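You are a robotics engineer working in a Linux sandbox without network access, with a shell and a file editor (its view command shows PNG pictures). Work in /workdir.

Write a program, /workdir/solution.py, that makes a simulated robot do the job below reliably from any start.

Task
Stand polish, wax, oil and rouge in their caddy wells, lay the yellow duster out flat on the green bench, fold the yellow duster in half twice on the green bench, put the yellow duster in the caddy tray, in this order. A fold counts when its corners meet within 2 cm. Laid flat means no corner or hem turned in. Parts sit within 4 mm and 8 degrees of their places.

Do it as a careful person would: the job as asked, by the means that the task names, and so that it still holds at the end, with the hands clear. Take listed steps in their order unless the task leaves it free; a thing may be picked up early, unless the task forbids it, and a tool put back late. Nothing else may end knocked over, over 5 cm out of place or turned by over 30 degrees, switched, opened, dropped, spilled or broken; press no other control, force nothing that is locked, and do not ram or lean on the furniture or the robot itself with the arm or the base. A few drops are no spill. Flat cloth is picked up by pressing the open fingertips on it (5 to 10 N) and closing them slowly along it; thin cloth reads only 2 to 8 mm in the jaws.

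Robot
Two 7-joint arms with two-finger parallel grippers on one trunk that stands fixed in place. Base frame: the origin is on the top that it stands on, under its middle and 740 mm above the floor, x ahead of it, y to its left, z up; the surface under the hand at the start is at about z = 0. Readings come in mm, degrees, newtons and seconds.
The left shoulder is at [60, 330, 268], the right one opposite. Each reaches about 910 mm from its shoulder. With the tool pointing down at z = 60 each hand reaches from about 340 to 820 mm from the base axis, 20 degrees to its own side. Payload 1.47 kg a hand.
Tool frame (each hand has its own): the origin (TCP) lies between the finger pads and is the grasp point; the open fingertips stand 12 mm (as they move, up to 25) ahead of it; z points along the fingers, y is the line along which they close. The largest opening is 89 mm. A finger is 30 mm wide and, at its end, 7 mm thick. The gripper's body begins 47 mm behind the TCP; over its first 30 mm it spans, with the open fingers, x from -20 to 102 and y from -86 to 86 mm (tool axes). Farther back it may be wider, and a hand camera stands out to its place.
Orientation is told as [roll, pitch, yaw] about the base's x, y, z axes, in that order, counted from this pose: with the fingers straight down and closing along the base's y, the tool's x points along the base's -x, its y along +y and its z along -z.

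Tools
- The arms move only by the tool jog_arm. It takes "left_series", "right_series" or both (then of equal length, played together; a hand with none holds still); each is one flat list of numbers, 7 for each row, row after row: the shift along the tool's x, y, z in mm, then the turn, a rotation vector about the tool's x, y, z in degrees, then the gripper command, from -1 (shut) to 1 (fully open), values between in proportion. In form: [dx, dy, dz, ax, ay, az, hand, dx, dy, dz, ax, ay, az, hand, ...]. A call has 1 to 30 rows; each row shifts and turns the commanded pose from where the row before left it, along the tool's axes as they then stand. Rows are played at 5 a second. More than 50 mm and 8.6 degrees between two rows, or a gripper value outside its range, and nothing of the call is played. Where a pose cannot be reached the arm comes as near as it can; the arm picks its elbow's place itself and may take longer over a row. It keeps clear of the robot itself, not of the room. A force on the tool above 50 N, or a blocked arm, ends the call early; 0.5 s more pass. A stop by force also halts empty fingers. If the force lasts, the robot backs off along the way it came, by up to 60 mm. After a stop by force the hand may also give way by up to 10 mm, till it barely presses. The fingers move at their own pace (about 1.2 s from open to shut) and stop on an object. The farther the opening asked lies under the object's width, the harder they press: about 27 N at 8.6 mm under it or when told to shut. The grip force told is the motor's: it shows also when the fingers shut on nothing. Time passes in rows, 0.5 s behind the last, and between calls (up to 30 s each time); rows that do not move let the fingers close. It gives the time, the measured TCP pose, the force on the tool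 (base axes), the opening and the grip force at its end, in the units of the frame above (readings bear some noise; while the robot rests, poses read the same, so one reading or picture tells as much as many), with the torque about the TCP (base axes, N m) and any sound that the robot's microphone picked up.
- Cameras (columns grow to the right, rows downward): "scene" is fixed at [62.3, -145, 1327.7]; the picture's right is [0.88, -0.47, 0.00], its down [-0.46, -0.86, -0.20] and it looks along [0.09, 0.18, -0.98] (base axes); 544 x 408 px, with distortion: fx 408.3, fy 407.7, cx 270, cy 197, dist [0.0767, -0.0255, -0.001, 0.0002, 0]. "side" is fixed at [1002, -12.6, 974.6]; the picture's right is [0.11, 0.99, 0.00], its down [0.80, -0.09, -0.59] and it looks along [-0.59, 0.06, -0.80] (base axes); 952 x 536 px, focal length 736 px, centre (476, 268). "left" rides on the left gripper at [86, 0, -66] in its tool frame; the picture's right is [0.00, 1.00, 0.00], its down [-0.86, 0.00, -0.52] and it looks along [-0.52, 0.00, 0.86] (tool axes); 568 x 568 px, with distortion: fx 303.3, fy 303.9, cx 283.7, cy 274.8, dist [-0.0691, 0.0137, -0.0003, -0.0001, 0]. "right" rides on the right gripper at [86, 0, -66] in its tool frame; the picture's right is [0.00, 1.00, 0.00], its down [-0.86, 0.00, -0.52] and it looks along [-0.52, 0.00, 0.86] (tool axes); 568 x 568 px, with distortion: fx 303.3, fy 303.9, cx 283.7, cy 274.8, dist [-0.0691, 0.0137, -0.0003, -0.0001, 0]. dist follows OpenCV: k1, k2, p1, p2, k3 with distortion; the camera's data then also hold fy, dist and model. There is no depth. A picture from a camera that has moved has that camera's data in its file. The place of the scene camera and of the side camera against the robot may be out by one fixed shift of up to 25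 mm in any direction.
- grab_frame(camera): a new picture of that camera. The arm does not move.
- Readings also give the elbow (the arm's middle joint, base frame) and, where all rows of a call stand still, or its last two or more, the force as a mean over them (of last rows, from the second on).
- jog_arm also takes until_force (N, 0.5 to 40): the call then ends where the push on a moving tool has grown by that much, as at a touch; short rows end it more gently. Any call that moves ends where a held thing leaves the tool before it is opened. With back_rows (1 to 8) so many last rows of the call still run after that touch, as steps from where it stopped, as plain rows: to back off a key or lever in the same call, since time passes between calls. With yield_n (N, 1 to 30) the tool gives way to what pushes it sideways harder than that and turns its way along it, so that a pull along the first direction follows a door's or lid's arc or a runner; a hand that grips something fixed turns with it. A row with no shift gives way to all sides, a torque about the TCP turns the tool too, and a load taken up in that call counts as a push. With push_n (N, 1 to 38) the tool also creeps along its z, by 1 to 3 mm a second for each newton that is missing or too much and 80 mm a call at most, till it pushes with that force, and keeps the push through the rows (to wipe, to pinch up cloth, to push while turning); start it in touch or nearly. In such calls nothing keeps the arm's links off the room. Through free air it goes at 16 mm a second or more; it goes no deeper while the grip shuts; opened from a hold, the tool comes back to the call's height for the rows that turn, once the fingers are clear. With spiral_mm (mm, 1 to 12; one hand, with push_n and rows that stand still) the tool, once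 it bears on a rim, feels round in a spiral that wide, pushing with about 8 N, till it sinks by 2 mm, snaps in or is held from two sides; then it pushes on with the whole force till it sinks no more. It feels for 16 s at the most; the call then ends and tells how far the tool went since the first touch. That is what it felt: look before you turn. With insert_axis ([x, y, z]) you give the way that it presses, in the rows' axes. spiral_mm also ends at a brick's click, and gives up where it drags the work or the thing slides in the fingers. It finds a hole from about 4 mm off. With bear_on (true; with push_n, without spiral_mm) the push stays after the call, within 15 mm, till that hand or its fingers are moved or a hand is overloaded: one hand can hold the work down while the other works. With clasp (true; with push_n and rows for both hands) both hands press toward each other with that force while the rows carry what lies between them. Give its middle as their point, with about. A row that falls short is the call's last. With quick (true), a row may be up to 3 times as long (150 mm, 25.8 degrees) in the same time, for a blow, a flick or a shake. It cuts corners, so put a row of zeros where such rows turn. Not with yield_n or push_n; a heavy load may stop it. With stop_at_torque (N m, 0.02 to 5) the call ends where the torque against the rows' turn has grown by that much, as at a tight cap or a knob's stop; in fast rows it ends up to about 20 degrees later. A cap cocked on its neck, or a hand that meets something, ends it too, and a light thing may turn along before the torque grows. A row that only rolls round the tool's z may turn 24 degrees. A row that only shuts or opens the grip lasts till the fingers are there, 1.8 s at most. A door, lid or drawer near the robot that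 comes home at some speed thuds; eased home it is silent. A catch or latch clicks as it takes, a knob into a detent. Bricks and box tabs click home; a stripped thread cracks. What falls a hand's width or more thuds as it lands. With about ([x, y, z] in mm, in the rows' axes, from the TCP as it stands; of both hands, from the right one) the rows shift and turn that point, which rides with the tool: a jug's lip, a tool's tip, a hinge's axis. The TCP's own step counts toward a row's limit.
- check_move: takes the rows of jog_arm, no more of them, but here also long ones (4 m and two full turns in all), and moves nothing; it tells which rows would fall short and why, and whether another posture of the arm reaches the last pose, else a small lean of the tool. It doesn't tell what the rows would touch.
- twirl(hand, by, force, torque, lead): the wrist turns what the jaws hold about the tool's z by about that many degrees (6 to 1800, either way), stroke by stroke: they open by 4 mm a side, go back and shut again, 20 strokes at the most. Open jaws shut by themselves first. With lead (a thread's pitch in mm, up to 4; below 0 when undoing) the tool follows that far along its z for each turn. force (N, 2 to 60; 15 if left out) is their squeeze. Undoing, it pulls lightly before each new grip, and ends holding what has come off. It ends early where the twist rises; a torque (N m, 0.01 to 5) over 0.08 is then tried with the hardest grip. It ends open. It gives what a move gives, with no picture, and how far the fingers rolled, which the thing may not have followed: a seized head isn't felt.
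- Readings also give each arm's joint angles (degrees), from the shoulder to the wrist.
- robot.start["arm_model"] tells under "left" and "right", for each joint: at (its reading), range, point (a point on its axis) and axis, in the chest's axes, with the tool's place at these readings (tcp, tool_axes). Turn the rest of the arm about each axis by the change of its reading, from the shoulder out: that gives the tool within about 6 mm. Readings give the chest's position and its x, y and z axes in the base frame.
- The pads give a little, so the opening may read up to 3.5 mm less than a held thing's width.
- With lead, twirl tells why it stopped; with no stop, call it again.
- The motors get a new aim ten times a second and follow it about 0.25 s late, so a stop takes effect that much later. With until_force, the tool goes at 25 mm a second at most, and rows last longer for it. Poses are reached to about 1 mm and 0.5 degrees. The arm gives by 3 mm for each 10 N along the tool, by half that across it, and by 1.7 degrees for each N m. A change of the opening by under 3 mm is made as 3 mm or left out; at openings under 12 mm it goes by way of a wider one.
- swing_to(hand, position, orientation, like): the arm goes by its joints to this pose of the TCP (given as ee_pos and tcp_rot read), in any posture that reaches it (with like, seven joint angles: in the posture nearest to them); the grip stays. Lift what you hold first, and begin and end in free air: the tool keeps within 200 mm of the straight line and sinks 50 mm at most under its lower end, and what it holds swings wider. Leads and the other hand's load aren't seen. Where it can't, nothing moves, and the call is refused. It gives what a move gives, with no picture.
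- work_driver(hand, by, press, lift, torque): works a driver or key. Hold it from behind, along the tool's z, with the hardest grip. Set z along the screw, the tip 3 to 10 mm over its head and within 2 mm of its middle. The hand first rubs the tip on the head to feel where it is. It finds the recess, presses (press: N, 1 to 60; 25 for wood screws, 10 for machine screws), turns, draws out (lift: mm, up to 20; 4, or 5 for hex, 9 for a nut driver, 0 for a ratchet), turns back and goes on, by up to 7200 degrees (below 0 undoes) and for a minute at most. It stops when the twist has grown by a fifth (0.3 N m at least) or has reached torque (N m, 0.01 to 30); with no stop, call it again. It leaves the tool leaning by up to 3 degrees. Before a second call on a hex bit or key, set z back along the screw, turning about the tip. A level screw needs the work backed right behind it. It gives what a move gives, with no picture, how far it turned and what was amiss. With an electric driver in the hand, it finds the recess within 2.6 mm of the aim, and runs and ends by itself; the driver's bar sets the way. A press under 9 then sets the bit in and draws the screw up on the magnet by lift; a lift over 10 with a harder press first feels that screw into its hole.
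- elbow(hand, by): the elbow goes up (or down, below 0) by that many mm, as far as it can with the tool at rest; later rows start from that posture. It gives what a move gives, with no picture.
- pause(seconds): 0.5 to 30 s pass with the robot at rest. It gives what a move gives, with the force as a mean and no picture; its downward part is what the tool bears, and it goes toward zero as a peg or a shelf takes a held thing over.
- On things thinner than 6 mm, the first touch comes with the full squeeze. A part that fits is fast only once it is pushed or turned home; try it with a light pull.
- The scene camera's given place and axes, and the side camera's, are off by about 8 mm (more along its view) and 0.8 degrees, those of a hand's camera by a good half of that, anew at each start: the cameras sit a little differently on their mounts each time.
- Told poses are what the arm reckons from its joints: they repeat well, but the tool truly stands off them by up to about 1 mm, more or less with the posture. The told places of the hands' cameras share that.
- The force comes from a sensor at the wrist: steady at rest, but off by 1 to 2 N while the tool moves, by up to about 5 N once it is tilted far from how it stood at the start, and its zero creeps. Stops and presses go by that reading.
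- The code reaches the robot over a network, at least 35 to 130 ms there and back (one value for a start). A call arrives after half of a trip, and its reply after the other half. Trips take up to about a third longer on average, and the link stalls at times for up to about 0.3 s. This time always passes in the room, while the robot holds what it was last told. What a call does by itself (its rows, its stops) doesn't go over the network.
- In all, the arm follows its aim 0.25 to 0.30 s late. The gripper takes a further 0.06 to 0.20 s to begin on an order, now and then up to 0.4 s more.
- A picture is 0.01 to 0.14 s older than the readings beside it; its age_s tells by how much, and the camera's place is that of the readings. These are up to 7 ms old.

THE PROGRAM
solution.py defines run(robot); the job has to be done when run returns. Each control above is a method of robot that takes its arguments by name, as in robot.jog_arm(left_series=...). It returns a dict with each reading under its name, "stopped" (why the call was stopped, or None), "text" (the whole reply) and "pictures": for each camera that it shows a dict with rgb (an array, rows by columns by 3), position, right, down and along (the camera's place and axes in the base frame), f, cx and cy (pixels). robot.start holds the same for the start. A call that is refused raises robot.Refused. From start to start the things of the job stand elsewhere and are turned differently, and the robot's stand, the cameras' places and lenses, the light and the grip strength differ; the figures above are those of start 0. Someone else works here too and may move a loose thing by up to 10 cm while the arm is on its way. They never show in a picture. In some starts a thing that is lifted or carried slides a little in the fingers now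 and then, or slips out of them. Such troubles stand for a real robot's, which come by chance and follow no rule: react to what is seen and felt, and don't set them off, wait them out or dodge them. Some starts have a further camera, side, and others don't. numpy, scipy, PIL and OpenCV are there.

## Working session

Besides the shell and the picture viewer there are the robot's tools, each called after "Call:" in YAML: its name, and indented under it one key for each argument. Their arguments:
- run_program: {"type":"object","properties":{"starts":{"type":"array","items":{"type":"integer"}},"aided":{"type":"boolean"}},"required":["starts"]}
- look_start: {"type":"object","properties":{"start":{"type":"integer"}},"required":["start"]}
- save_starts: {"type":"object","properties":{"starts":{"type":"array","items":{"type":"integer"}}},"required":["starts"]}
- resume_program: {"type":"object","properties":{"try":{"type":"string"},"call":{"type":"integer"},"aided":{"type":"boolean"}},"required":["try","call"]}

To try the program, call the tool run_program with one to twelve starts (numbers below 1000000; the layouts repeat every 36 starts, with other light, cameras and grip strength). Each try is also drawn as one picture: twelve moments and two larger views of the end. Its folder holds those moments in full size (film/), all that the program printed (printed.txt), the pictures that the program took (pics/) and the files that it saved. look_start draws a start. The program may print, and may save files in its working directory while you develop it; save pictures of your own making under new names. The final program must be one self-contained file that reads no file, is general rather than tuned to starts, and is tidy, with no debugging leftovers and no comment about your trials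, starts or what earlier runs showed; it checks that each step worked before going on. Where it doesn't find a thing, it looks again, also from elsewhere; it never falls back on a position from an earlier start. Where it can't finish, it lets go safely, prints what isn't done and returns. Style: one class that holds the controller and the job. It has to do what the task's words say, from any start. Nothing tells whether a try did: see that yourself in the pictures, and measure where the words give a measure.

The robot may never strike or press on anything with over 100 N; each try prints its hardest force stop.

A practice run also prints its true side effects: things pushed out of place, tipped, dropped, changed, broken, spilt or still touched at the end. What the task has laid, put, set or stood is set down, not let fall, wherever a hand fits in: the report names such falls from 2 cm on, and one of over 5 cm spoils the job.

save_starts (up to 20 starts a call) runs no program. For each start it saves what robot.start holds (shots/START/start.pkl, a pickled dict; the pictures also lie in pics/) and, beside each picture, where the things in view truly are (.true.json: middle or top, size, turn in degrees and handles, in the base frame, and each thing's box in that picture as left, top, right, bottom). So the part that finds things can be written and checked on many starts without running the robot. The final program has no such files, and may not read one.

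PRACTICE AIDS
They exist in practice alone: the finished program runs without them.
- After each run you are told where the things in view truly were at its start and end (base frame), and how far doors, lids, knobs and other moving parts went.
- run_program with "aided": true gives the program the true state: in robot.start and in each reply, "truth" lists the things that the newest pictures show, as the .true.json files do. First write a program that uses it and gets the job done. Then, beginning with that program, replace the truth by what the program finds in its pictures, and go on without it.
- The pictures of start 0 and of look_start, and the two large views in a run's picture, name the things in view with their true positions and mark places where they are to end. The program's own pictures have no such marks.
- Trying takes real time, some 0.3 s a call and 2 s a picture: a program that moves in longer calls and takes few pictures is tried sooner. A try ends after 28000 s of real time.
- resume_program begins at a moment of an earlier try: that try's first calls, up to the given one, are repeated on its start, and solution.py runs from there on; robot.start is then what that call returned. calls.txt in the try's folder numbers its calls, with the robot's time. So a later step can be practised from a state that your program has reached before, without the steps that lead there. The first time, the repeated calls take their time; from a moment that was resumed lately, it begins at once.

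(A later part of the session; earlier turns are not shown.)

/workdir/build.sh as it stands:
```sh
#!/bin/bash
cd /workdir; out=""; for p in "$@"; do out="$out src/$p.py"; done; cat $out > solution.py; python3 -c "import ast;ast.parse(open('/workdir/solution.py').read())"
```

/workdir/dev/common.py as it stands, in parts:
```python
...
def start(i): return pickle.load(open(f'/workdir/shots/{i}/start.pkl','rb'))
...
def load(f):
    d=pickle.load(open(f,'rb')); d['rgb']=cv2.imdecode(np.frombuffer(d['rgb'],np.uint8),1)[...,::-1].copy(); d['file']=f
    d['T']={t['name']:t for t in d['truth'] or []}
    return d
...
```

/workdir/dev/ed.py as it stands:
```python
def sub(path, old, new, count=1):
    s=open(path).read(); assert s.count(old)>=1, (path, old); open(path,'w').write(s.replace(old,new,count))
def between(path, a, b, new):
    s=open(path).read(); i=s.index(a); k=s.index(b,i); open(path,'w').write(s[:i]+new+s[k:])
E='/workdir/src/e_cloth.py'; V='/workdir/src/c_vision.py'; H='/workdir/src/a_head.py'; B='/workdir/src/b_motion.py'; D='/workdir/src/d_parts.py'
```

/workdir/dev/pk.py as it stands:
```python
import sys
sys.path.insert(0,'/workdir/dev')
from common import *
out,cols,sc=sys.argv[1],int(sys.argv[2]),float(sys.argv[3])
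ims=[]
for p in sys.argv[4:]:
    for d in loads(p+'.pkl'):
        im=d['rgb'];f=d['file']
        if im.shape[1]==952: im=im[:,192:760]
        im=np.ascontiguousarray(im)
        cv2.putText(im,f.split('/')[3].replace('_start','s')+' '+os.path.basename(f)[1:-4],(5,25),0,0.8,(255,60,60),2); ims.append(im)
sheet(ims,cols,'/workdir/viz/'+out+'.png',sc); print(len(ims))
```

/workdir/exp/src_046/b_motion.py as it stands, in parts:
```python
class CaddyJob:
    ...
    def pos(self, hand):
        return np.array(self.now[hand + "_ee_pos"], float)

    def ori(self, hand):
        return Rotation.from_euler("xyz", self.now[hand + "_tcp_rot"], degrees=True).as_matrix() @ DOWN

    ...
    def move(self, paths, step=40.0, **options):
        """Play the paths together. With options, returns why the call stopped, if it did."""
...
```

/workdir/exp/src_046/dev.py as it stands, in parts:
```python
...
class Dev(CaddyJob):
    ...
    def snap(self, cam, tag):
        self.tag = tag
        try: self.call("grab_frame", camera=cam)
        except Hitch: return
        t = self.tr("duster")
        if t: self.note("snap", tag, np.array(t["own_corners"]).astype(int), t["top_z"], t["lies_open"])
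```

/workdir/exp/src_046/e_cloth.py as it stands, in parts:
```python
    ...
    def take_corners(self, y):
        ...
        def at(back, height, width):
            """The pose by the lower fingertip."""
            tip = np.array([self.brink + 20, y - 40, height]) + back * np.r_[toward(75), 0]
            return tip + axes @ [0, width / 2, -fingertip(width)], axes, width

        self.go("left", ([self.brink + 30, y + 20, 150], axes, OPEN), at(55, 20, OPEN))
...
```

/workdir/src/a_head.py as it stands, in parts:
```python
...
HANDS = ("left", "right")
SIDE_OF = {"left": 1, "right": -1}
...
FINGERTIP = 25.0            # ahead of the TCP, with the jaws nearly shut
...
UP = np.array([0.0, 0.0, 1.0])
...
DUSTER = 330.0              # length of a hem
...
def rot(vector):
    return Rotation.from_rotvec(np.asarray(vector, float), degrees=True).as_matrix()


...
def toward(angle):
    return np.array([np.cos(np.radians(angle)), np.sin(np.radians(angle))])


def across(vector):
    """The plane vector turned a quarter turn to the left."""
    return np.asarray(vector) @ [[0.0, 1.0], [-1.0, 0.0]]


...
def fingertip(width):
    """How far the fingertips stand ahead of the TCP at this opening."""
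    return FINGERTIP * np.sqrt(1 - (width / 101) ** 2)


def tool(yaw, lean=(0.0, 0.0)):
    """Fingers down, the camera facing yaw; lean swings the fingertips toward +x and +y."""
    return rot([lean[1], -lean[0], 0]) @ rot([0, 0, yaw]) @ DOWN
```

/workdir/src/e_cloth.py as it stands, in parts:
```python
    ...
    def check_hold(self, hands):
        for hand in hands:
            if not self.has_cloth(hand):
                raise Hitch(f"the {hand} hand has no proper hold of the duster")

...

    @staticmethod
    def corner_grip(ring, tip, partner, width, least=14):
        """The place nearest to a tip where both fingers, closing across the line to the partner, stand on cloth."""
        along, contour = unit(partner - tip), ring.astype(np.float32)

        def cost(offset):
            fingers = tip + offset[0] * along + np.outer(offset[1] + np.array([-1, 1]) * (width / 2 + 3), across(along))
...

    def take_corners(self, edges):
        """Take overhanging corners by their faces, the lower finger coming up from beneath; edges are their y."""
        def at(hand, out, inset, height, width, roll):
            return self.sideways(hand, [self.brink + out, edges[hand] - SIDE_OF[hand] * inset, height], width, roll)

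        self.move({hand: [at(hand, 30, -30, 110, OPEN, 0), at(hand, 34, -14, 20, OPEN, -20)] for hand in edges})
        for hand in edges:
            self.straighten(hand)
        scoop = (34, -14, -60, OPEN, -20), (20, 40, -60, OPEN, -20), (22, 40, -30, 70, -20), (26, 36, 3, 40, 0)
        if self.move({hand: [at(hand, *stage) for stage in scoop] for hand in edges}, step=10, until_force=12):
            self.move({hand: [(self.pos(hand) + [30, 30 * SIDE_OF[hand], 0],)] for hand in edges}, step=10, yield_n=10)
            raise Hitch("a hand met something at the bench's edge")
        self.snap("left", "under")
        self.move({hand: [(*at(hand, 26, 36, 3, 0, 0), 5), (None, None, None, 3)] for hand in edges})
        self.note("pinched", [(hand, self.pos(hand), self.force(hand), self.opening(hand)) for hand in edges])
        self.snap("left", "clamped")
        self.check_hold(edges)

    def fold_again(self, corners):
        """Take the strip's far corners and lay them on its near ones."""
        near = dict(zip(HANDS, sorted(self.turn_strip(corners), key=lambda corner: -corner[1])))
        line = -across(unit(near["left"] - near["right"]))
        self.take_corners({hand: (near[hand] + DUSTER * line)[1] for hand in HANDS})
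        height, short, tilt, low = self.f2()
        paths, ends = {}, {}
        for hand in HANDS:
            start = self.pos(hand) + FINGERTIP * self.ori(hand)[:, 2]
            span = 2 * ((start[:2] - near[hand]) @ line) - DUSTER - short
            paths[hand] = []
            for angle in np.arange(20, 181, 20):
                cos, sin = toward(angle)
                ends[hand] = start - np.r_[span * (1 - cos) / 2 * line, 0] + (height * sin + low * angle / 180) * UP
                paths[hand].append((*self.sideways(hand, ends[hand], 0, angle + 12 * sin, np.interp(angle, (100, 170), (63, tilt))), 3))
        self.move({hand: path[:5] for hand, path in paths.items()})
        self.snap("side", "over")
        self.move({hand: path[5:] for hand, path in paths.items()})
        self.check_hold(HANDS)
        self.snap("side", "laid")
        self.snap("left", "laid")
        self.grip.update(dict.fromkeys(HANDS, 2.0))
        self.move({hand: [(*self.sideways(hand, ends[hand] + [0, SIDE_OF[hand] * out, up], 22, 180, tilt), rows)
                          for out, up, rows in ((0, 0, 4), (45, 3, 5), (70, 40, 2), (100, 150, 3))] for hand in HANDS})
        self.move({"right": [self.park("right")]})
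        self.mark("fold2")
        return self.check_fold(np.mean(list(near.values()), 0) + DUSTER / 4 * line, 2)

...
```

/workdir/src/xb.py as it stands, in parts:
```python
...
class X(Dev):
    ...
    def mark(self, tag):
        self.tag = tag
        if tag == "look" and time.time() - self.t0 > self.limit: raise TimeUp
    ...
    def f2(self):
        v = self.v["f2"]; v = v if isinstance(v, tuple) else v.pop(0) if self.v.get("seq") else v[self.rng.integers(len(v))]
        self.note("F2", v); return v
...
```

View /workdir/viz/n2.png

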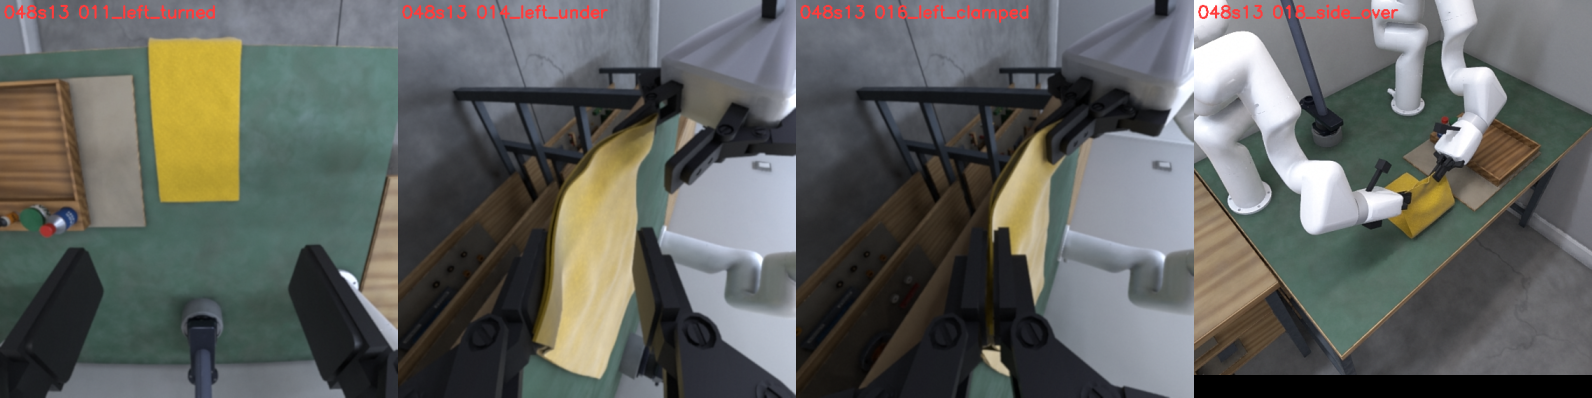

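```bash
cd /workdir; cat > dev/ik.py <<'EOF'
import sys,pickle,numpy as np
sys.path.insert(0,'/workdir/dev')
from scipy.spatial.transform import Rotation as R
S=pickle.load(open('/workdir/shots/13/start.pkl','rb')); M=S['arm_model']; CH=np.array([0,0,268.])
def fk(hand,q):
    m=M[hand]; Rm=np.eye(3); t=np.zeros(3); P=[];A=[]
    for k in range(7):
        p=Rm@np.array(m['point'][k])+t; a=Rm@np.array(m['axis'][k]); P.append(p+CH);A.append(a)
        r=R.from_rotvec(a*np.radians(q[k]-m['at'][k])).as_matrix(); Rm=r@Rm; t=r@(t-p)+p
    return Rm@np.array(m['tcp'])+t+CH, Rm@np.array(m['tool_axes']).T, np.array(P),np.array(A)
def ik(hand,q,p,axes,n=40):
    q=np.array(q,float)
    for _ in range(n):
        x,Rr,P,A=fk(hand,q); e=np.r_[(p-x)/300,R.from_matrix(axes@Rr.T).as_rotvec()]
        J=np.vstack([np.cross(A,x-P).T/300,A.T]); e*=min(1,0.1/max(np.linalg.norm(e),1e-9))
        q+=np.degrees(J.T@np.linalg.solve(J@J.T+1e-4*np.eye(6),e))
    return q
if __name__=='__main__':
    g={}; exec(open('/workdir/src/a_head.py').read(),g); rot,tool=g['rot'],g['tool']
    Q={'left':[27.0, 65.7, -34.1, 76.2, 90.2, 95.1, -49.3],'right':[14.7, 60.5, -13.0, 76.6, 74.7, 82.9, -47.5]}
    for name,f in dict(old=lambda a:(a+12*np.sin(np.radians(a)),np.interp(a,(100,170),(63,35)),15*np.cos(np.radians(a+12*np.sin(np.radians(a))))),
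        b=lambda a:(np.interp(a,(0,100,180),(0,100,140)),np.interp(a,(20,130),(63,35)),15),
        c=lambda a:(np.interp(a,(0,100,180),(0,100,140)),np.interp(a,(20,130),(63,35)),0),
        d=lambda a:(np.interp(a,(0,100,180),(0,100,140)),np.interp(a,(20,130),(63,35)),np.interp(a,(0,140),(15,-15))),
        e=lambda a:(np.interp(a,(0,100,180),(0,100,160)),np.interp(a,(20,130),(63,30)),np.interp(a,(0,140),(15,-15))),
        ).items():
      print(name)
      for hand,s in (('left',1),('right',-1)):
        q=Q[hand]; out=[]
        for a in range(10,181,10):
            roll,tilt,plan=f(a); axes=rot([0,0,-s*plan])@tool(180-s*roll,(0,-s*tilt))
            tip=np.array([623-306*(1-np.cos(np.radians(a)))/2,2+s*46,3+105*np.sin(np.radians(a))+10*a/180])
            q=ik(hand,q,tip-25*axes[:,2],axes,12)
            if a in(60,100,120,140,160,180): out.append('%d:%s'%(a,np.round(q).astype(int).tolist()))
        print('  ',hand,*out, 'elbow',np.round(fk(hand,q)[2][3]))
EOF
python3 dev/ik.py
```

```text
old
   left 60:[42, 37, -41, 112, 90, 86, -121] 100:[57, 11, -46, 143, 95, 65, -168] 120:[65, -4, -42, 153, 96, 42, -183] 140:[69, -9, -35, 158, 103, 27, -198] 160:[73, -5, -30, 158, 110, 19, -213] 180:[74, 3, -28, 155, 118, 20, -233] elbow [101. 278. 558.]
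   right 60:[18, 30, -11, 113, 79, 71, -120] 100:[22, 8, -9, 142, 93, 58, -168] 120:[27, -3, -4, 152, 98, 44, -183] 140:[32, -7, 2, 158, 104, 31, -197] 160:[36, -4, 7, 157, 110, 21, -211] 180:[37, 3, 9, 154, 119, 18, -235] elbow [ 109. -282.  558.]
b
   left 60:[46, 39, -44, 104, 78, 86, -107] 100:[67, 15, -51, 129, 65, 63, -141] 120:[75, 3, -51, 139, 57, 49, -144] 140:[78, -3, -48, 148, 56, 39, -152] 160:[80, 0, -47, 151, 66, 37, -170] 180:[80, 9, -46, 151, 79, 40, -191] elbow [111. 256. 552.]
   right 60:[23, 31, -15, 105, 66, 72, -103] 100:[31, 10, -13, 129, 58, 56, -137] 120:[35, 2, -10, 139, 56, 47, -143] 140:[37, -2, -7, 147, 58, 41, -153] 160:[39, 0, -6, 151, 67, 36, -169] 180:[40, 6, -5, 151, 76, 34, -189] elbow [ 128. -279.  553.]
c
   left 60:[52, 31, -46, 117, 86, 72, -104] 100:[72, 5, -51, 138, 70, 46, -133] 120:[76, -6, -47, 147, 62, 33, -134] 140:[79, -9, -45, 154, 63, 25, -143] 160:[85, -5, -46, 156, 80, 24, -166] 180:[86, 5, -46, 155, 95, 30, -189] elbow [102. 271. 557.]
   right 60:[26, 24, -14, 117, 77, 59, -102] 100:[34, 3, -12, 138, 68, 43, -132] 120:[37, -3, -8, 146, 65, 35, -136] 140:[41, -6, -5, 153, 69, 29, -146] 160:[43, -3, -4, 155, 82, 26, -166] 180:[44, 4, -4, 154, 95, 26, -189] elbow [ 114. -282.  557.]
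d
   left 60:[51, 32, -46, 115, 85, 74, -104] 100:[75, 2, -51, 141, 74, 39, -130] 120:[79, -9, -45, 151, 68, 21, -128] 140:[85, -12, -42, 157, 79, 11, -140] 160:[90, -6, -44, 157, 103, 13, -170] 180:[89, 3, -43, 155, 118, 21, -192] elbow [ 97. 275. 558.]
   right 60:[25, 25, -14, 116, 75, 61, -102] 100:[35, 1, -11, 141, 73, 38, -130] 120:[40, -6, -6, 150, 74, 26, -131] 140:[44, -8, -2, 156, 85, 18, -142] 160:[47, -4, 0, 157, 103, 16, -168] 180:[46, 3, 0, 154, 119, 18, -194] elbow [ 107. -281.  558.]
e
   left 60:[53, 32, -47, 115, 84, 73, -103] 100:[78, 1, -52, 141, 68, 36, -124] 120:[80, -10, -45, 151, 55, 20, -120] 140:[85, -12, -42, 158, 55, 9, -126] 160:[106, -9, -57, 157, 84, 6, -165] 180:[110, 6, -61, 155, 108, 18, -198] elbow [ 84. 263. 557.]
   right 60:[27, 24, -15, 116, 73, 60, -100] 100:[37, 1, -11, 140, 67, 35, -123] 120:[41, -6, -6, 150, 63, 24, -125] 140:[46, -8, -2, 156, 68, 16, -135] 160:[51, -4, -2, 156, 89, 12, -166] 180:[52, 3, -2, 153, 109, 13, -201] elbow [ 105. -276.  557.]
```

```bash
cd /workdir; cat > dev/ik2.py <<'EOF'
from ik import *
g={}; exec(open('/workdir/src/a_head.py').read(),g); rot,tool=g['rot'],g['tool']
Q={'left':[27.0, 65.7, -34.1, 76.2, 90.2, 95.1, -49.3],'right':[14.7, 60.5, -13.0, 76.6, 74.7, 82.9, -47.5]}
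F=rot([0,0,15])@tool(0,(0,-90))
for y0 in (2,-48):
 for roll in (100,115,130,145):
  for tilt in (35,45):
   for plan in (15,30,45):
    res=[]
    for hand,s in (('left',1),('right',-1)):
        q=Q[hand]
        for a in range(0,181,10):
            r,t,p=np.interp(a,(0,90,180),(0,85,roll)),np.interp(a,(20,130),(63,tilt)),np.interp(a,(60,160),(15,plan))
            axes=rot([0,0,-s*p])@tool(180-s*r,(0,-s*t))
            tip=np.array([623-306*(1-np.cos(np.radians(a)))/2,y0+s*46,3+105*np.sin(np.radians(a))+15*a/180])
            q=ik(hand,q,tip-25*axes[:,2],axes,8)
        res.append(np.round(q[4:]).astype(int).tolist())
        if s==1:
            D=axes@F.T; n=D[:,2]; bend=np.degrees(np.arccos(n[2])); ax=np.cross([0,0,1],n); ax/=np.linalg.norm(ax)
            tw=R.from_matrix(rot(-bend*ax)@D).as_rotvec(degrees=True)[2]; info='bend %3.0f axis %4.0f twist %4.0f'%(bend,np.degrees(np.arctan2(ax[1],ax[0])),tw)
    print(y0,'roll',roll,'tilt',tilt,'plan',plan,res,info)
EOF
cd dev; python3 ik2.py
```

```text
2 roll 100 tilt 35 plan 15 [[78, 39, -149], [75, 34, -148]] bend  84 axis   67 twist   17
2 roll 100 tilt 35 plan 30 [[67, 50, -154], [60, 43, -150]] bend  84 axis   52 twist    2
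2 roll 100 tilt 35 plan 45 [[58, 58, -160], [49, 50, -154]] bend  84 axis   37 twist  -13
2 roll 100 tilt 45 plan 15 [[85, 52, -161], [82, 45, -160]] bend  83 axis   68 twist    8
2 roll 100 tilt 45 plan 30 [[72, 62, -164], [66, 53, -160]] bend  83 axis   53 twist   -7
2 roll 100 tilt 45 plan 45 [[62, 70, -168], [53, 60, -161]] bend  83 axis   38 twist  -22
2 roll 115 tilt 35 plan 15 [[78, 39, -164], [75, 34, -163]] bend  76 axis   54 twist    7
2 roll 115 tilt 35 plan 30 [[66, 49, -169], [60, 42, -165]] bend  76 axis   39 twist   -8
2 roll 115 tilt 35 plan 45 [[58, 58, -175], [49, 50, -169]] bend  76 axis   24 twist  -23
2 roll 115 tilt 45 plan 15 [[85, 52, -176], [82, 45, -175]] bend  73 axis   57 twist   -0
2 roll 115 tilt 45 plan 30 [[72, 62, -179], [66, 52, -175]] bend  73 axis   42 twist  -15
2 roll 115 tilt 45 plan 45 [[62, 70, -182], [53, 60, -176]] bend  73 axis   27 twist  -30
2 roll 130 tilt 35 plan 15 [[78, 39, -179], [75, 34, -178]] bend  68 axis   40 twist   -3
2 roll 130 tilt 35 plan 30 [[66, 49, -184], [60, 42, -180]] bend  68 axis   25 twist  -18
2 roll 130 tilt 35 plan 45 [[57, 58, -190], [49, 50, -184]] bend  68 axis   10 twist  -33
2 roll 130 tilt 45 plan 15 [[85, 52, -191], [82, 45, -190]] bend  63 axis   44 twist   -8
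2 roll 130 tilt 45 plan 30 [[72, 62, -194], [66, 52, -190]] bend  63 axis   29 twist  -23
2 roll 130 tilt 45 plan 45 [[62, 69, -197], [53, 59, -191]] bend  63 axis   14 twist  -38
2 roll 145 tilt 35 plan 15 [[78, 39, -194], [75, 34, -193]] bend  62 axis   26 twist  -11
2 roll 145 tilt 35 plan 30 [[66, 49, -199], [60, 42, -195]] bend  62 axis   11 twist  -26
2 roll 145 tilt 35 plan 45 [[57, 57, -204], [48, 50, -198]] bend  62 axis   -4 twist  -41
2 roll 145 tilt 45 plan 15 [[85, 52, -206], [82, 45, -205]] bend  55 axis   30 twist  -15
2 roll 145 tilt 45 plan 30 [[72, 61, -209], [66, 52, -205]] bend  55 axis   15 twist  -30
2 roll 145 tilt 45 plan 45 [[61, 69, -212], [52, 59, -206]] bend  55 axis   -0 twist  -45
-48 roll 100 tilt 35 plan 15 [[83, 39, -146], [69, 37, -151]] bend  84 axis   67 twist   17
-48 roll 100 tilt 35 plan 30 [[71, 49, -150], [56, 45, -154]] bend  84 axis   52 twist    2
-48 roll 100 tilt 35 plan 45 [[62, 59, -156], [45, 52, -158]] bend  84 axis   37 twist  -13
-48 roll 100 tilt 45 plan 15 [[91, 51, -158], [75, 48, -163]] bend  83 axis   68 twist    8
-48 roll 100 tilt 45 plan 30 [[77, 61, -160], [61, 55, -163]] bend  83 axis   53 twist   -7
-48 roll 100 tilt 45 plan 45 [[67, 70, -164], [49, 62, -165]] bend  83 axis   38 twist  -22
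-48 roll 115 tilt 35 plan 15 [[83, 39, -161], [69, 37, -166]] bend  76 axis   54 twist    7
-48 roll 115 tilt 35 plan 30 [[71, 49, -165], [56, 45, -169]] bend  76 axis   39 twist   -8
-48 roll 115 tilt 35 plan 45 [[61, 58, -171], [45, 52, -173]] bend  76 axis   24 twist  -23
-48 roll 115 tilt 45 plan 15 [[91, 51, -173], [75, 48, -178]] bend  73 axis   57 twist   -0
-48 roll 115 tilt 45 plan 30 [[77, 61, -175], [60, 55, -178]] bend  73 axis   42 twist  -15
-48 roll 115 tilt 45 plan 45 [[66, 69, -178], [49, 62, -180]] bend  73 axis   27 twist  -30
-48 roll 130 tilt 35 plan 15 [[83, 39, -176], [69, 37, -181]] bend  68 axis   40 twist   -3
-48 roll 130 tilt 35 plan 30 [[71, 49, -180], [56, 45, -184]] bend  68 axis   25 twist  -18
-48 roll 130 tilt 35 plan 45 [[61, 58, -186], [45, 51, -188]] bend  68 axis   10 twist  -33
-48 roll 130 tilt 45 plan 15 [[91, 51, -188], [75, 48, -193]] bend  63 axis   44 twist   -8
-48 roll 130 tilt 45 plan 30 [[77, 60, -190], [60, 55, -193]] bend  63 axis   29 twist  -23
-48 roll 130 tilt 45 plan 45 [[66, 69, -193], [48, 61, -195]] bend  63 axis   14 twist  -38
-48 roll 145 tilt 35 plan 15 [[83, 39, -191], [69, 37, -196]] bend  62 axis   26 twist  -11
-48 roll 145 tilt 35 plan 30 [[70, 48, -195], [56, 45, -199]] bend  62 axis   11 twist  -26
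-48 roll 145 tilt 35 plan 45 [[61, 57, -201], [45, 51, -203]] bend  62 axis   -4 twist  -41
-48 roll 145 tilt 45 plan 15 [[91, 50, -203], [75, 48, -208]] bend  55 axis   30 twist  -15
-48 roll 145 tilt 45 plan 30 [[77, 60, -205], [60, 55, -208]] bend  55 axis   15 twist  -30
-48 roll 145 tilt 45 plan 45 [[65, 68, -208], [48, 61, -210]] bend  55 axis   -0 twist  -45
```

```bash
cd /workdir; python3 - <<'EOF'
import sys; sys.path.insert(0,'dev')
from ed import *
between(E,'    @staticmethod\n    def sideways','    def take_corners','''    @staticmethod
    def sideways(hand, roll, tilt=63):
        """The tool pointing toward the other hand's side; roll turns its jaws over toward the robot."""
        return rot([0, 0, -15 * SIDE_OF[hand]]) @ tool(180 - SIDE_OF[hand] * roll, (0, -SIDE_OF[hand] * tilt))

''')
sub(E,'''            return self.sideways(hand, [self.brink + out, edges[hand] - SIDE_OF[hand] * inset, height], width, roll)
''','''            """The pose by the lower fingertip."""
            side, axes = SIDE_OF[hand], self.sideways(hand, roll)
            return [self.brink + out, edges[hand] - side * inset, height] + axes @ [0, side * width / 2, -fingertip(width)], axes, width
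''')
between(E,'        height, short, tilt, low = self.f2()','        self.mark("fold2")','''        height, short, narrow, low = self.f2()
        paths = {hand: [] for hand in HANDS}
        for hand, path in paths.items():
            start = self.pos(hand) + FINGERTIP * self.ori(hand)[:, 2]
            span = 2 * ((start[:2] - near[hand]) @ line) - DUSTER - short
            for angle in np.arange(20, 181, 20):
                cos, sin = toward(angle)
                axes = self.sideways(hand, np.interp(angle, (0, 90, 140), (0, 85, 108)), np.interp(angle, (20, 130), (63, 35)))
                inward = SIDE_OF[hand] * np.interp(angle, (20, 180), (2, narrow)) * across(line)
                tip = start - np.r_[span * (1 - cos) / 2 * line + inward, 0] + (height * sin + low * angle / 180) * UP
                path.append((tip - FINGERTIP * axes[:, 2], axes))
        self.move({hand: path[:5] for hand, path in paths.items()}, step=18)
        self.snap("side", "over")
        self.move({hand: path[5:] for hand, path in paths.items()}, step=18)
        self.check_hold(HANDS)
        self.snap("side", "laid")
        self.snap("left", "laid")
        self.grip.update(dict.fromkeys(HANDS, 2.0))
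        self.move({hand: [(self.pos(hand) + [-0.8 * out, 0.6 * SIDE_OF[hand] * out, up], self.sideways(hand, roll, 35), 24, rows)
                          for out, up, roll, rows in ((8, 0, 108, 4), (8, 0, 108, 2), (35, 12, 100, 4), (45, 60, 90, 3), (30, 170, 60, 4))] for hand in HANDS})
''')
EOF
./build.sh a_head b_motion c_vision c2_parts d_parts e_cloth dev xb xs xr
echo 'f2=(105,8,5,14),stop=0' > exp/queue.txt
```

```text
(no output)
```

Call:
resume_program:
  try: "025_start13"
  call: 184
  aided: true

```text
start 13: the program ran to its end; ended at 557 s after 59 calls; force stops 0; side effects: none; picture: runs/049_start13/film.png
truly, at the start (base frame, mm): small oil bottle middle [512.0, 170.0, 53.0], turned 90.0 degrees; brass polish bottle middle [366.0, 156.0, 57.0], turned -159.0 degrees; wax tin middle [533.0, 103.0, 30.0], turned -108.0 degrees; red rouge bar middle [438.0, 134.0, 44.0], turned -45.0 degrees; yellow duster middle [378.0, -71.0, 21.0], its own corners [[414.0, -21.0, 2.0], [493.0, -63.0, 1.0], [342.0, -51.0, 44.0], [289.0, -4.0, 1.0]], 22% lying open; green bench top [200.0, 195.0, 0.0], turned -90.0 degrees; caddy tray top [429.0, 351.0, 14.0], turned 90.0 degrees; oak polishing caddy middle [400.0, 351.0, 25.0], turned 90.0 degrees; polishing board middle [400.0, 295.0, 5.0], turned 90.0 degrees
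truly, at the end (base frame, mm): small oil bottle middle [291.0, 381.0, 58.0], turned -166.0 degrees; brass polish bottle middle [290.0, 266.0, 62.0], turned -9.0 degrees; wax tin middle [292.0, 328.0, 39.0], turned 55.0 degrees; red rouge bar middle [292.0, 436.0, 49.0], turned 90.0 degrees; yellow duster middle [421.0, 351.0, 24.0], its own corners [[354.0, 276.0, 26.0], [354.0, 281.0, 20.0], [345.0, 280.0, 19.0], [356.0, 286.0, 31.0]], 22% lying open; green bench top [200.0, 195.0, 0.0], turned -90.0 degrees; caddy tray top [429.0, 351.0, 14.0], turned 90.0 degrees; oak polishing caddy middle [400.0, 351.0, 25.0], turned 90.0 degrees; polishing board middle [400.0, 295.0, 5.0], turned 90.0 degrees
```

```bash
cd /workdir; cat runs/049_start13/log.txt; cat runs/049_start13/printed.txt | tail; tail -n +14 runs/049_start13/moves.txt | cut -c1-330;  python3 dev/pk.py n2 4 0.7 '049_start13/p01[7-9]*' '049_start13/p0[2-9]*'
```

```text
[0 430s 0r] VARIANT {'f2': [105, 8, 5, 14], 'stop': 0}
[11 453s 86r] TRUE turned [[621, 90, -31], [308, 85, 3], [305, 86, 1], [617, 87, -33]] 7.0 50.0 max 317.6
[11 453s 86r] turned [[306.4, -79.8], [603.0, -76.8], [605.2, 89.9], [305.6, 86.0]] 3.7 3.3
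[14 467s 116r] snap under [[638, 85, 23], [308, 85, 3], [305, 86, 1], [636, 84, 20]] 24.0 0.5
[15 469s 127r] pinched [['left', [628.0, 72.1, 15.1], [0.5, -1.8, 0.2], 2.9], ['right', [627.8, -62.4, 14.5], [-0.6, 1.8, 1.4], 2.9]]
[16 469s 129r] snap clamped [[639, 85, 24], [308, 85, 3], [305, 86, 1], [637, 83, 21]] 24.0 0.5
[16 469s 129r] F2 [105, 8, 5, 14]
[18 473s 159r] snap over [[454, 70, 149], [308, 85, 3], [305, 86, 1], [454, 66, 149]] 149.0 0.3
[20 476s 186r] snap laid [[331, 65, 56], [308, 85, 3], [305, 86, 1], [330, 61, 55]] 56.0 0.2
[21 476s 188r] snap laid [[331, 65, 56], [308, 85, 3], [305, 86, 1], [330, 61, 55]] 56.0 0.2
[26 486s 221r] TRUE fold2 [[293, 94, 11], [300, 89, 3], [298, 90, 1], [303, 86, 21]] 29.0 25.0 max 21.0
[26 486s 221r] folded [[280.0, -72.4], [449.3, -68.2], [445.5, 100.4], [295.5, 97.5]] excess [-15.1, 3.6, 4.3, 5.6] blunt 11.8 wavy 9.3 rough 17.899999618530273
[26 486s 221r] HITCH ignored the duster's corners do not meet
[32 497s 240r] caddy [400.1, 350.8, -0.2] [3.0, 0.1, 17.0, 0.3, -0.3, 0.8] 72.4
[40 512s 304r] snap slid [[630, 51, -4], [618, 44, -14], [617, 46, -17], [627, 44, 1]] 29.0 0.2
[44 526s 341r] snap under [[626, 44, 30], [624, 40, 22], [625, 41, 21], [623, 39, 32]] 32.0 0.2
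[45 528s 354r] pinched [['left', [627.9, 31.1, 15.3], [1.2, -0.4, 1.3], 6.5]]
[46 528s 356r] snap clamped [[629, 48, 24], [626, 42, 19], [627, 43, 19], [626, 44, 24]] 28.0 0.2
[49 539s 421r] snap hung [[514, 395, 295], [511, 397, 288], [510, 396, 289], [511, 402, 290]] 295.0 0.1
[50 539s 423r] snap hung [[514, 395, 295], [511, 397, 288], [510, 396, 289], [511, 402, 290]] 295.0 0.1
[52 544s 463r] snap laid [[381, 296, 68], [380, 299, 60], [379, 298, 61], [379, 304, 64]] 68.0 0.2
[59 557s 499r] TRUE stowed [[354, 276, 26], [354, 281, 20], [345, 280, 19], [356, 286, 31]] 55.0 22.0 max 17.3
[59 557s 499r] folded [[345.8, 441.8], [346.2, 275.9], [512.1, 276.4], [511.6, 442.3]] excess [0.9, 0.9, 0.9, 0.9] blunt inf wavy inf rough 28.299999237060547
[59 557s 499r] CYCLE HITCH the duster's corners do not meet
17 473.1 jog_arm None ([452.7, 62.9, 132.7], [67.9, 16.3, -53.1, 127.1, 65.5, 65.4, -130.9], [141.0, 241.9, 540.2], 2.9, [0.5, -3.7, -0.1]) ([454.4, -55.0, 132.1], [28.7, 10.6, -10.0, 127.7, 58.0, 55.7, -126.2], [155.9, -288.1, 547.0], 2.9, [-0.2, 3.9, 0.4])
19 476.4 jog_arm None ([332.0, 58.7, 39.1], [83.3, 9.9, -49.7, 148.9, 77.7, 40.9, -156.7], [109.1, 251.0, 551.1], 2.9, [0.1, -1.4, 0.7]) ([332.1, -51.8, 39.0], [36.0, 7.0, -1.3, 148.6, 73.5, 34.5, -154.0], [131.8, -279.1, 551.9], 2.9, [-0.5, 1.7, 1.9])
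22 481.1 jog_arm None ([308.0, 77.8, 208.8], [53.3, -30.9, -23.7, 154.0, 29.3, 47.7, -62.0], [12.0, 429.9, 543.9], 23.8, [0.1, 0.2, 0.0]) ([307.2, -69.2, 208.7], [30.0, -26.8, -0.5, 151.9, 42.7, 53.9, -71.4], [-14.0, -373.1, 553.0], 24.1, [-0.3, 0.3, 0.8])
23 484.4 jog_arm None ([275.1, 93.5, 120.1], [35.3, -18.7, 7.6, 155.0, 16.5, 45.9, 32.4], [20.2, 350.0, 562.0], 88.9, [-0.1, 0.2, 0.1]) ([371.2, -430.6, 260.5], [-12.2, -29.4, -4.8, 138.9, -2.5, 70.5, -15.6], [-37.0, -314.0, 549.0], 88.9, [0.2, -0.3, 0.0])
25 486.2 jog_arm None ([313.3, -1.7, 252.0], [33.4, -18.6, 23.2, 133.5, -6.8, 55.3, 59.1], [9.1, 339.0, 561.0], 88.9, [0.0, 0.3, 0.0]) ([370.1, -429.8, 259.3], [-12.1, -29.7, -4.8, 139.3, -2.5, 70.2, -15.5], [-38.8, -313.0, 548.0], 88.9, [-0.2, -0.2, 0.2])
27 489.9 jog_arm None ([397.1, 44.3, 386.8], [33.9, 8.3, 14.7, 80.0, -13.0, 108.0, -42.5], [129.1, 266.9, 551.1], 88.9, [0.0, 0.3, 0.1]) ([370.2, -429.6, 260.5], [-12.1, -29.8, -4.8, 139.2, -2.5, 70.4, -15.5], [-38.8, -313.0, 548.0], 88.9, [-0.2, -0.1, 0.1])
29 493.3 jog_arm None ([459.3, 222.4, 368.4], [14.0, -0.8, -3.5, 93.4, 7.4, 100.4, 12.8], [107.1, 321.1, 561.8], 88.9, [0.1, 0.1, -0.1]) ([370.0, -429.6, 260.7], [-12.1, -29.4, -5.0, 138.8, -2.3, 70.8, -15.8], [-37.0, -313.9, 549.1], 88.9, [0.2, -0.1, 0.0])
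31 496.6 jog_arm None ([398.0, 318.1, 382.2], [0.7, -24.4, -8.4, 116.1, 13.8, 91.5, 82.6], [-14.1, 339.0, 555.9], 88.9, [0.1, 0.3, -0.1]) ([370.1, -429.5, 259.3], [-12.2, -29.8, -4.7, 139.4, -2.4, 70.2, -15.1], [-39.0, -313.0, 548.1], 88.9, [-0.4, -0.2, 0.2])
33 499.7 jog_arm None ([367.3, 13.6, 130.4], [12.2, 2.9, 33.8, 131.4, -2.2, 46.2, 133.3], [111.1, 289.0, 558.0], 79.6, [-0.1, 0.2, -0.1]) ([370.1, -429.7, 259.4], [-12.2, -29.8, -4.7, 139.4, -2.5, 70.2, -15.1], [-39.0, -313.0, 548.1], 88.9, [-0.3, -0.1, -0.2])
34 500.7 elbow None ([367.4, 13.5, 131.4], [12.2, 2.7, 33.8, 131.5, -2.0, 46.3, 133.2], [109.7, 288.9, 559.0], 79.6, [0.0, 0.3, -0.1]) ([370.1, -429.5, 259.3], [-12.2, -29.8, -4.7, 139.4, -2.4, 70.2, -15.1], [-39.0, -313.0, 548.1], 88.9, [-0.1, -0.1, -0.1])
35 502.0 jog_arm None ([367.6, 14.6, 47.2], [15.1, 14.9, 30.0, 134.5, -13.5, 33.3, 141.4], [168.1, 273.9, 539.0], 79.6, [0.0, 0.2, 0.1]) ([370.1, -429.5, 259.4], [-12.2, -29.8, -4.7, 139.4, -2.5, 70.2, -15.1], [-39.0, -313.0, 548.1], 88.9, [-0.1, -0.2, 0.0])
36 504.1 jog_arm None ([368.0, 14.4, 21.6], [17.1, 19.0, 27.3, 134.6, -17.5, 29.6, 144.3], [186.1, 266.1, 529.9], 79.9, [0.1, 0.3, 0.7]) ([370.1, -429.5, 259.4], [-12.2, -29.8, -4.7, 139.4, -2.4, 70.2, -15.1], [-39.0, -313.0, 548.1], 88.9, [-0.2, -0.3, 0.0])
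37 505.4 jog_arm None ([368.3, 14.1, 19.5], [17.0, 19.5, 27.2, 134.4, -17.5, 29.4, 144.0], [188.0, 266.0, 528.8], 80.6, [-0.7, 1.4, 6.5]) ([370.1, -429.5, 259.4], [-12.2, -29.8, -4.7, 139.4, -2.4, 70.2, -15.1], [-39.0, -313.0, 548.1], 88.9, [-0.2, -0.2, -0.1])
38 511.3 jog_arm None ([559.2, -33.3, 19.5], [11.3, 48.8, 32.0, 88.7, -30.9, 51.5, 54.5], [299.8, 254.0, 428.0], 80.6, [-1.8, 0.5, 5.3]) ([370.1, -429.5, 259.4], [-12.2, -29.8, -4.7, 139.4, -2.4, 70.2, -15.1], [-39.0, -313.0, 548.1], 88.9, [-0.2, -0.1, -0.3])
39 512.4 jog_arm None ([558.9, -30.9, 86.1], [9.5, 42.0, 34.5, 88.6, -27.0, 57.6, 51.6], [280.1, 263.0, 456.9], 79.6, [-0.1, 0.2, -0.4]) ([370.1, -429.5, 259.3], [-12.2, -29.8, -4.7, 139.4, -2.4, 70.3, -15.1], [-39.0, -313.0, 548.1], 88.9, [-0.3, -0.2, -0.2])
41 515.6 jog_arm None ([643.4, 47.9, 63.2], [-27.7, 74.8, 58.0, 78.4, 8.0, 56.8, 4.2], [336.9, 426.1, 318.0], 88.9, [0.9, 0.1, 0.1]) ([370.0, -429.6, 259.4], [-12.2, -29.8, -4.7, 139.4, -2.5, 70.2, -15.1], [-39.0, -313.0, 548.1], 88.9, [-0.2, -0.3, -0.1])
42 517.3 elbow None ([643.1, 47.4, 63.3], [-2.2, 57.5, 15.3, 75.4, 53.3, 71.0, -16.8], [335.0, 327.1, 383.0], 88.9, [0.4, 0.0, 0.2]) ([370.1, -429.6, 259.4], [-12.2, -29.8, -4.7, 139.4, -2.5, 70.2, -15.1], [-39.0, -313.0, 548.1], 88.9, [-0.5, -0.1, -0.2])
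43 525.8 jog_arm None ([624.3, 21.4, 30.6], [-2.5, 59.6, 19.8, 78.8, 52.0, 64.7, -38.4], [338.0, 325.0, 373.9], 40.0, [0.7, 0.2, 0.0]) ([370.1, -429.5, 259.3], [-12.2, -29.8, -4.7, 139.4, -2.4, 70.2, -15.1], [-39.0, -313.0, 548.1], 88.9, [-0.1, -0.1, 0.0])
45 528.2 jog_arm None ([627.9, 31.1, 15.3], [-3.1, 62.1, 19.4, 76.9, 51.4, 65.3, -39.4], [343.0, 327.9, 361.9], 6.5, [1.2, -0.4, 1.3]) ([370.1, -429.5, 259.4], [-12.2, -29.8, -4.7, 139.4, -2.4, 70.2, -15.1], [-39.0, -313.0, 548.1], 88.9, [-0.4, 0.0, -0.3])
47 535.1 jog_arm None ([515.6, 242.1, 283.9], [11.2, -1.5, 1.5, 109.2, -3.8, 73.9, 65.1], [103.0, 320.1, 562.0], 6.1, [0.0, 0.3, -0.3]) ([370.1, -429.5, 259.4], [-12.2, -29.8, -4.7, 139.4, -2.5, 70.2, -15.1], [-39.0, -313.0, 548.1], 88.9, [0.0, -0.1, -0.2])
48 538.6 jog_arm None ([504.7, 407.1, 279.8], [6.8, 7.9, -5.4, 99.7, -21.0, 90.6, 131.3], [152.0, 323.9, 551.0], 6.1, [0.0, 0.1, -0.4]) ([370.2, -429.4, 259.3], [-12.2, -29.8, -4.7, 139.4, -2.4, 70.2, -15.1], [-39.0, -313.0, 548.1], 88.9, [-0.1, -0.3, -0.2])
51 544.4 jog_arm None ([374.2, 310.4, 54.1], [57.2, 3.8, -37.9, 147.7, -32.5, 50.8, 175.5], [120.0, 296.0, 558.2], 6.5, [0.3, 0.7, 1.7]) ([370.1, -429.5, 259.3], [-12.2, -29.8, -4.8, 139.4, -2.4, 70.3, -15.1], [-39.0, -313.0, 548.1], 88.9, [-0.1, 0.2, -0.3])
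53 548.3 jog_arm None ([346.0, 289.3, 173.5], [148.1, 31.5, -124.6, 146.4, -2.6, 67.6, 148.0], [-24.9, 226.1, 533.0], 27.7, [-0.1, 0.2, 0.0]) ([370.1, -429.5, 259.3], [-12.2, -29.8, -4.7, 139.4, -2.4, 70.3, -15.1], [-39.0, -313.0, 548.1], 88.9, [-0.4, -0.1, -0.2])
54 552.6 jog_arm None ([311.9, 278.0, 134.4], [148.7, 37.6, -142.4, 158.8, 30.9, 64.3, -16.5], [-47.9, 227.0, 526.0], 88.6, [0.3, 0.2, 0.1]) ([370.2, -429.5, 259.3], [-12.1, -29.5, -4.6, 139.1, -2.8, 70.5, -15.3], [-38.0, -313.0, 549.1], 88.9, [-0.5, 0.0, -0.4])
55 553.8 elbow None ([311.8, 278.0, 134.3], [163.9, 32.8, -157.2, 159.7, 21.4, 60.0, -8.0], [-48.0, 277.9, 540.9], 88.6, [0.0, 0.2, -0.2]) ([370.2, -429.5, 259.3], [-12.1, -29.5, -4.6, 139.1, -2.8, 70.5, -15.3], [-36.9, -313.1, 549.1], 88.9, [-0.3, 0.2, -0.2])
57 555.7 jog_arm None ([400.1, 352.6, 266.2], [140.6, 45.5, -151.6, 148.1, 27.6, 60.7, -27.2], [-60.9, 199.1, 506.1], 88.6, [0.4, 0.3, -0.2]) ([369.7, -429.5, 260.3], [-12.1, -29.8, -4.8, 139.2, -2.5, 70.4, -15.6], [-38.9, -312.9, 547.7], 88.9, [0.0, 0.1, -0.1])
58 557.0 elbow None ([399.7, 352.4, 265.5], [159.3, 40.9, -166.2, 149.3, 13.6, 56.0, -15.3], [-79.1, 263.9, 523.1], 88.6, [0.2, 0.3, 0.0]) ([369.8, -429.5, 260.3], [-12.1, -29.8, -4.8, 139.2, -2.5, 70.4, -15.6], [-38.9, -312.9, 547.7], 88.9, [-0.3, -0.2, -0.1])
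16
```

View /workdir/viz/n2.png

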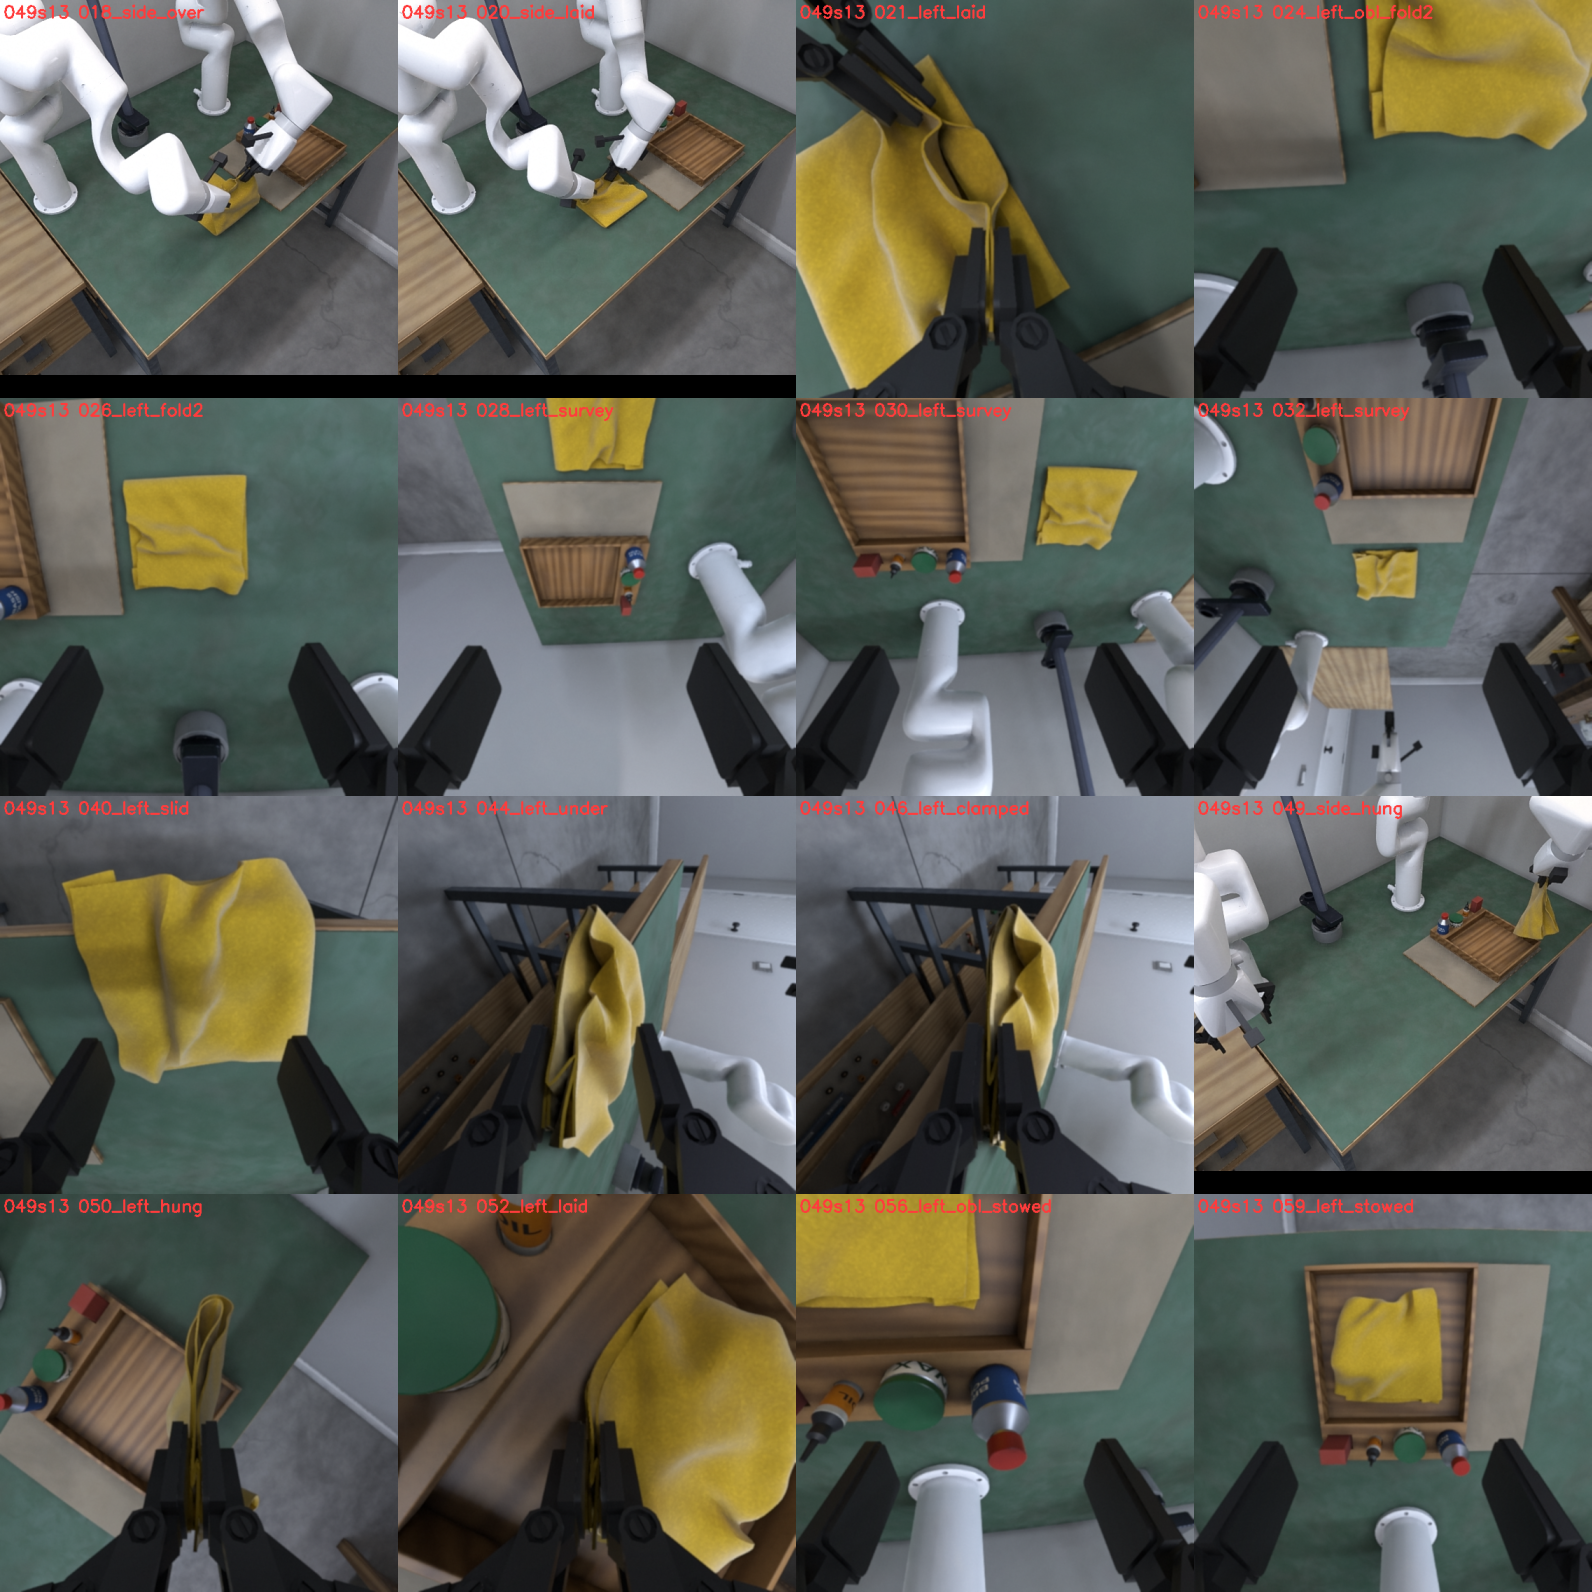

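```bash
cd /workdir; python3 - <<'EOF'
import sys; sys.path.insert(0,'dev')
from ed import *
between(E,'        height, short, narrow, low = self.f2()','        self.move({hand: path[:5]','''        drop, short, narrow, low = self.f2()
        paths = {hand: [] for hand in HANDS}
        for hand, path in paths.items():
            start = self.pos(hand) + FINGERTIP * self.ori(hand)[:, 2]
            flap = (start[:2] - near[hand]) @ line - DUSTER / 2
            for share in np.arange(1, 11) / 10:
                axes = self.sideways(hand, np.interp(share, (0, 0.4, 0.7), (0, 85, 108)), np.interp(share, (0.1, 0.8), (63, 35)))
                back, height, inward = (np.interp(share, (0, 0.5, 1), values) for values in
                                        ((0, flap, 2 * flap - short), (0, flap - drop, low), (1, narrow, narrow)))
                tip = start - np.r_[back * line + SIDE_OF[hand] * inward * across(line), -height]
                path.append((tip - FINGERTIP * axes[:, 2], axes))
''')
sub(E,'(35, 12, 100, 4)','(32, 14, 100, 4)')
EOF
./build.sh a_head b_motion c_vision c2_parts d_parts e_cloth dev xb xs xr
echo 'f2=(18,20,6,17),stop=1' > exp/queue.txt
```

```text
(no output)
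```

Call:
resume_program:
  try: "025_start13"
  call: 184
  aided: true

```text
start 13: the program ran to its end; ended at 485 s after 26 calls; force stops 0; side effects: none; picture: runs/050_start13/film.png
truly, at the start (base frame, mm): small oil bottle middle [512.0, 170.0, 53.0], turned 90.0 degrees; brass polish bottle middle [366.0, 156.0, 57.0], turned -159.0 degrees; wax tin middle [533.0, 103.0, 30.0], turned -108.0 degrees; red rouge bar middle [438.0, 134.0, 44.0], turned -45.0 degrees; yellow duster middle [378.0, -71.0, 21.0], its own corners [[414.0, -21.0, 2.0], [493.0, -63.0, 1.0], [342.0, -51.0, 44.0], [289.0, -4.0, 1.0]], 22% lying open; green bench top [200.0, 195.0, 0.0], turned -90.0 degrees; caddy tray top [429.0, 351.0, 14.0], turned 90.0 degrees; oak polishing caddy middle [400.0, 351.0, 25.0], turned 90.0 degrees; polishing board middle [400.0, 295.0, 5.0], turned 90.0 degrees
truly, at the end (base frame, mm): small oil bottle middle [291.0, 381.0, 58.0], turned -166.0 degrees; brass polish bottle middle [290.0, 266.0, 62.0], turned -9.0 degrees; wax tin middle [292.0, 328.0, 39.0], turned 55.0 degrees; red rouge bar middle [292.0, 436.0, 49.0], turned 90.0 degrees; yellow duster middle [378.0, 9.0, 6.0], its own corners [[308.0, 88.0, 10.0], [307.0, 86.0, 3.0], [305.0, 87.0, 1.0], [310.0, 84.0, 13.0]], 25% lying open; green bench top [200.0, 195.0, 0.0], turned -90.0 degrees; caddy tray top [429.0, 351.0, 14.0], turned 90.0 degrees; polishing board middle [400.0, 295.0, 5.0], turned 90.0 degrees; oak polishing caddy middle [400.0, 351.0, 25.0], turned 90.0 degrees
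```

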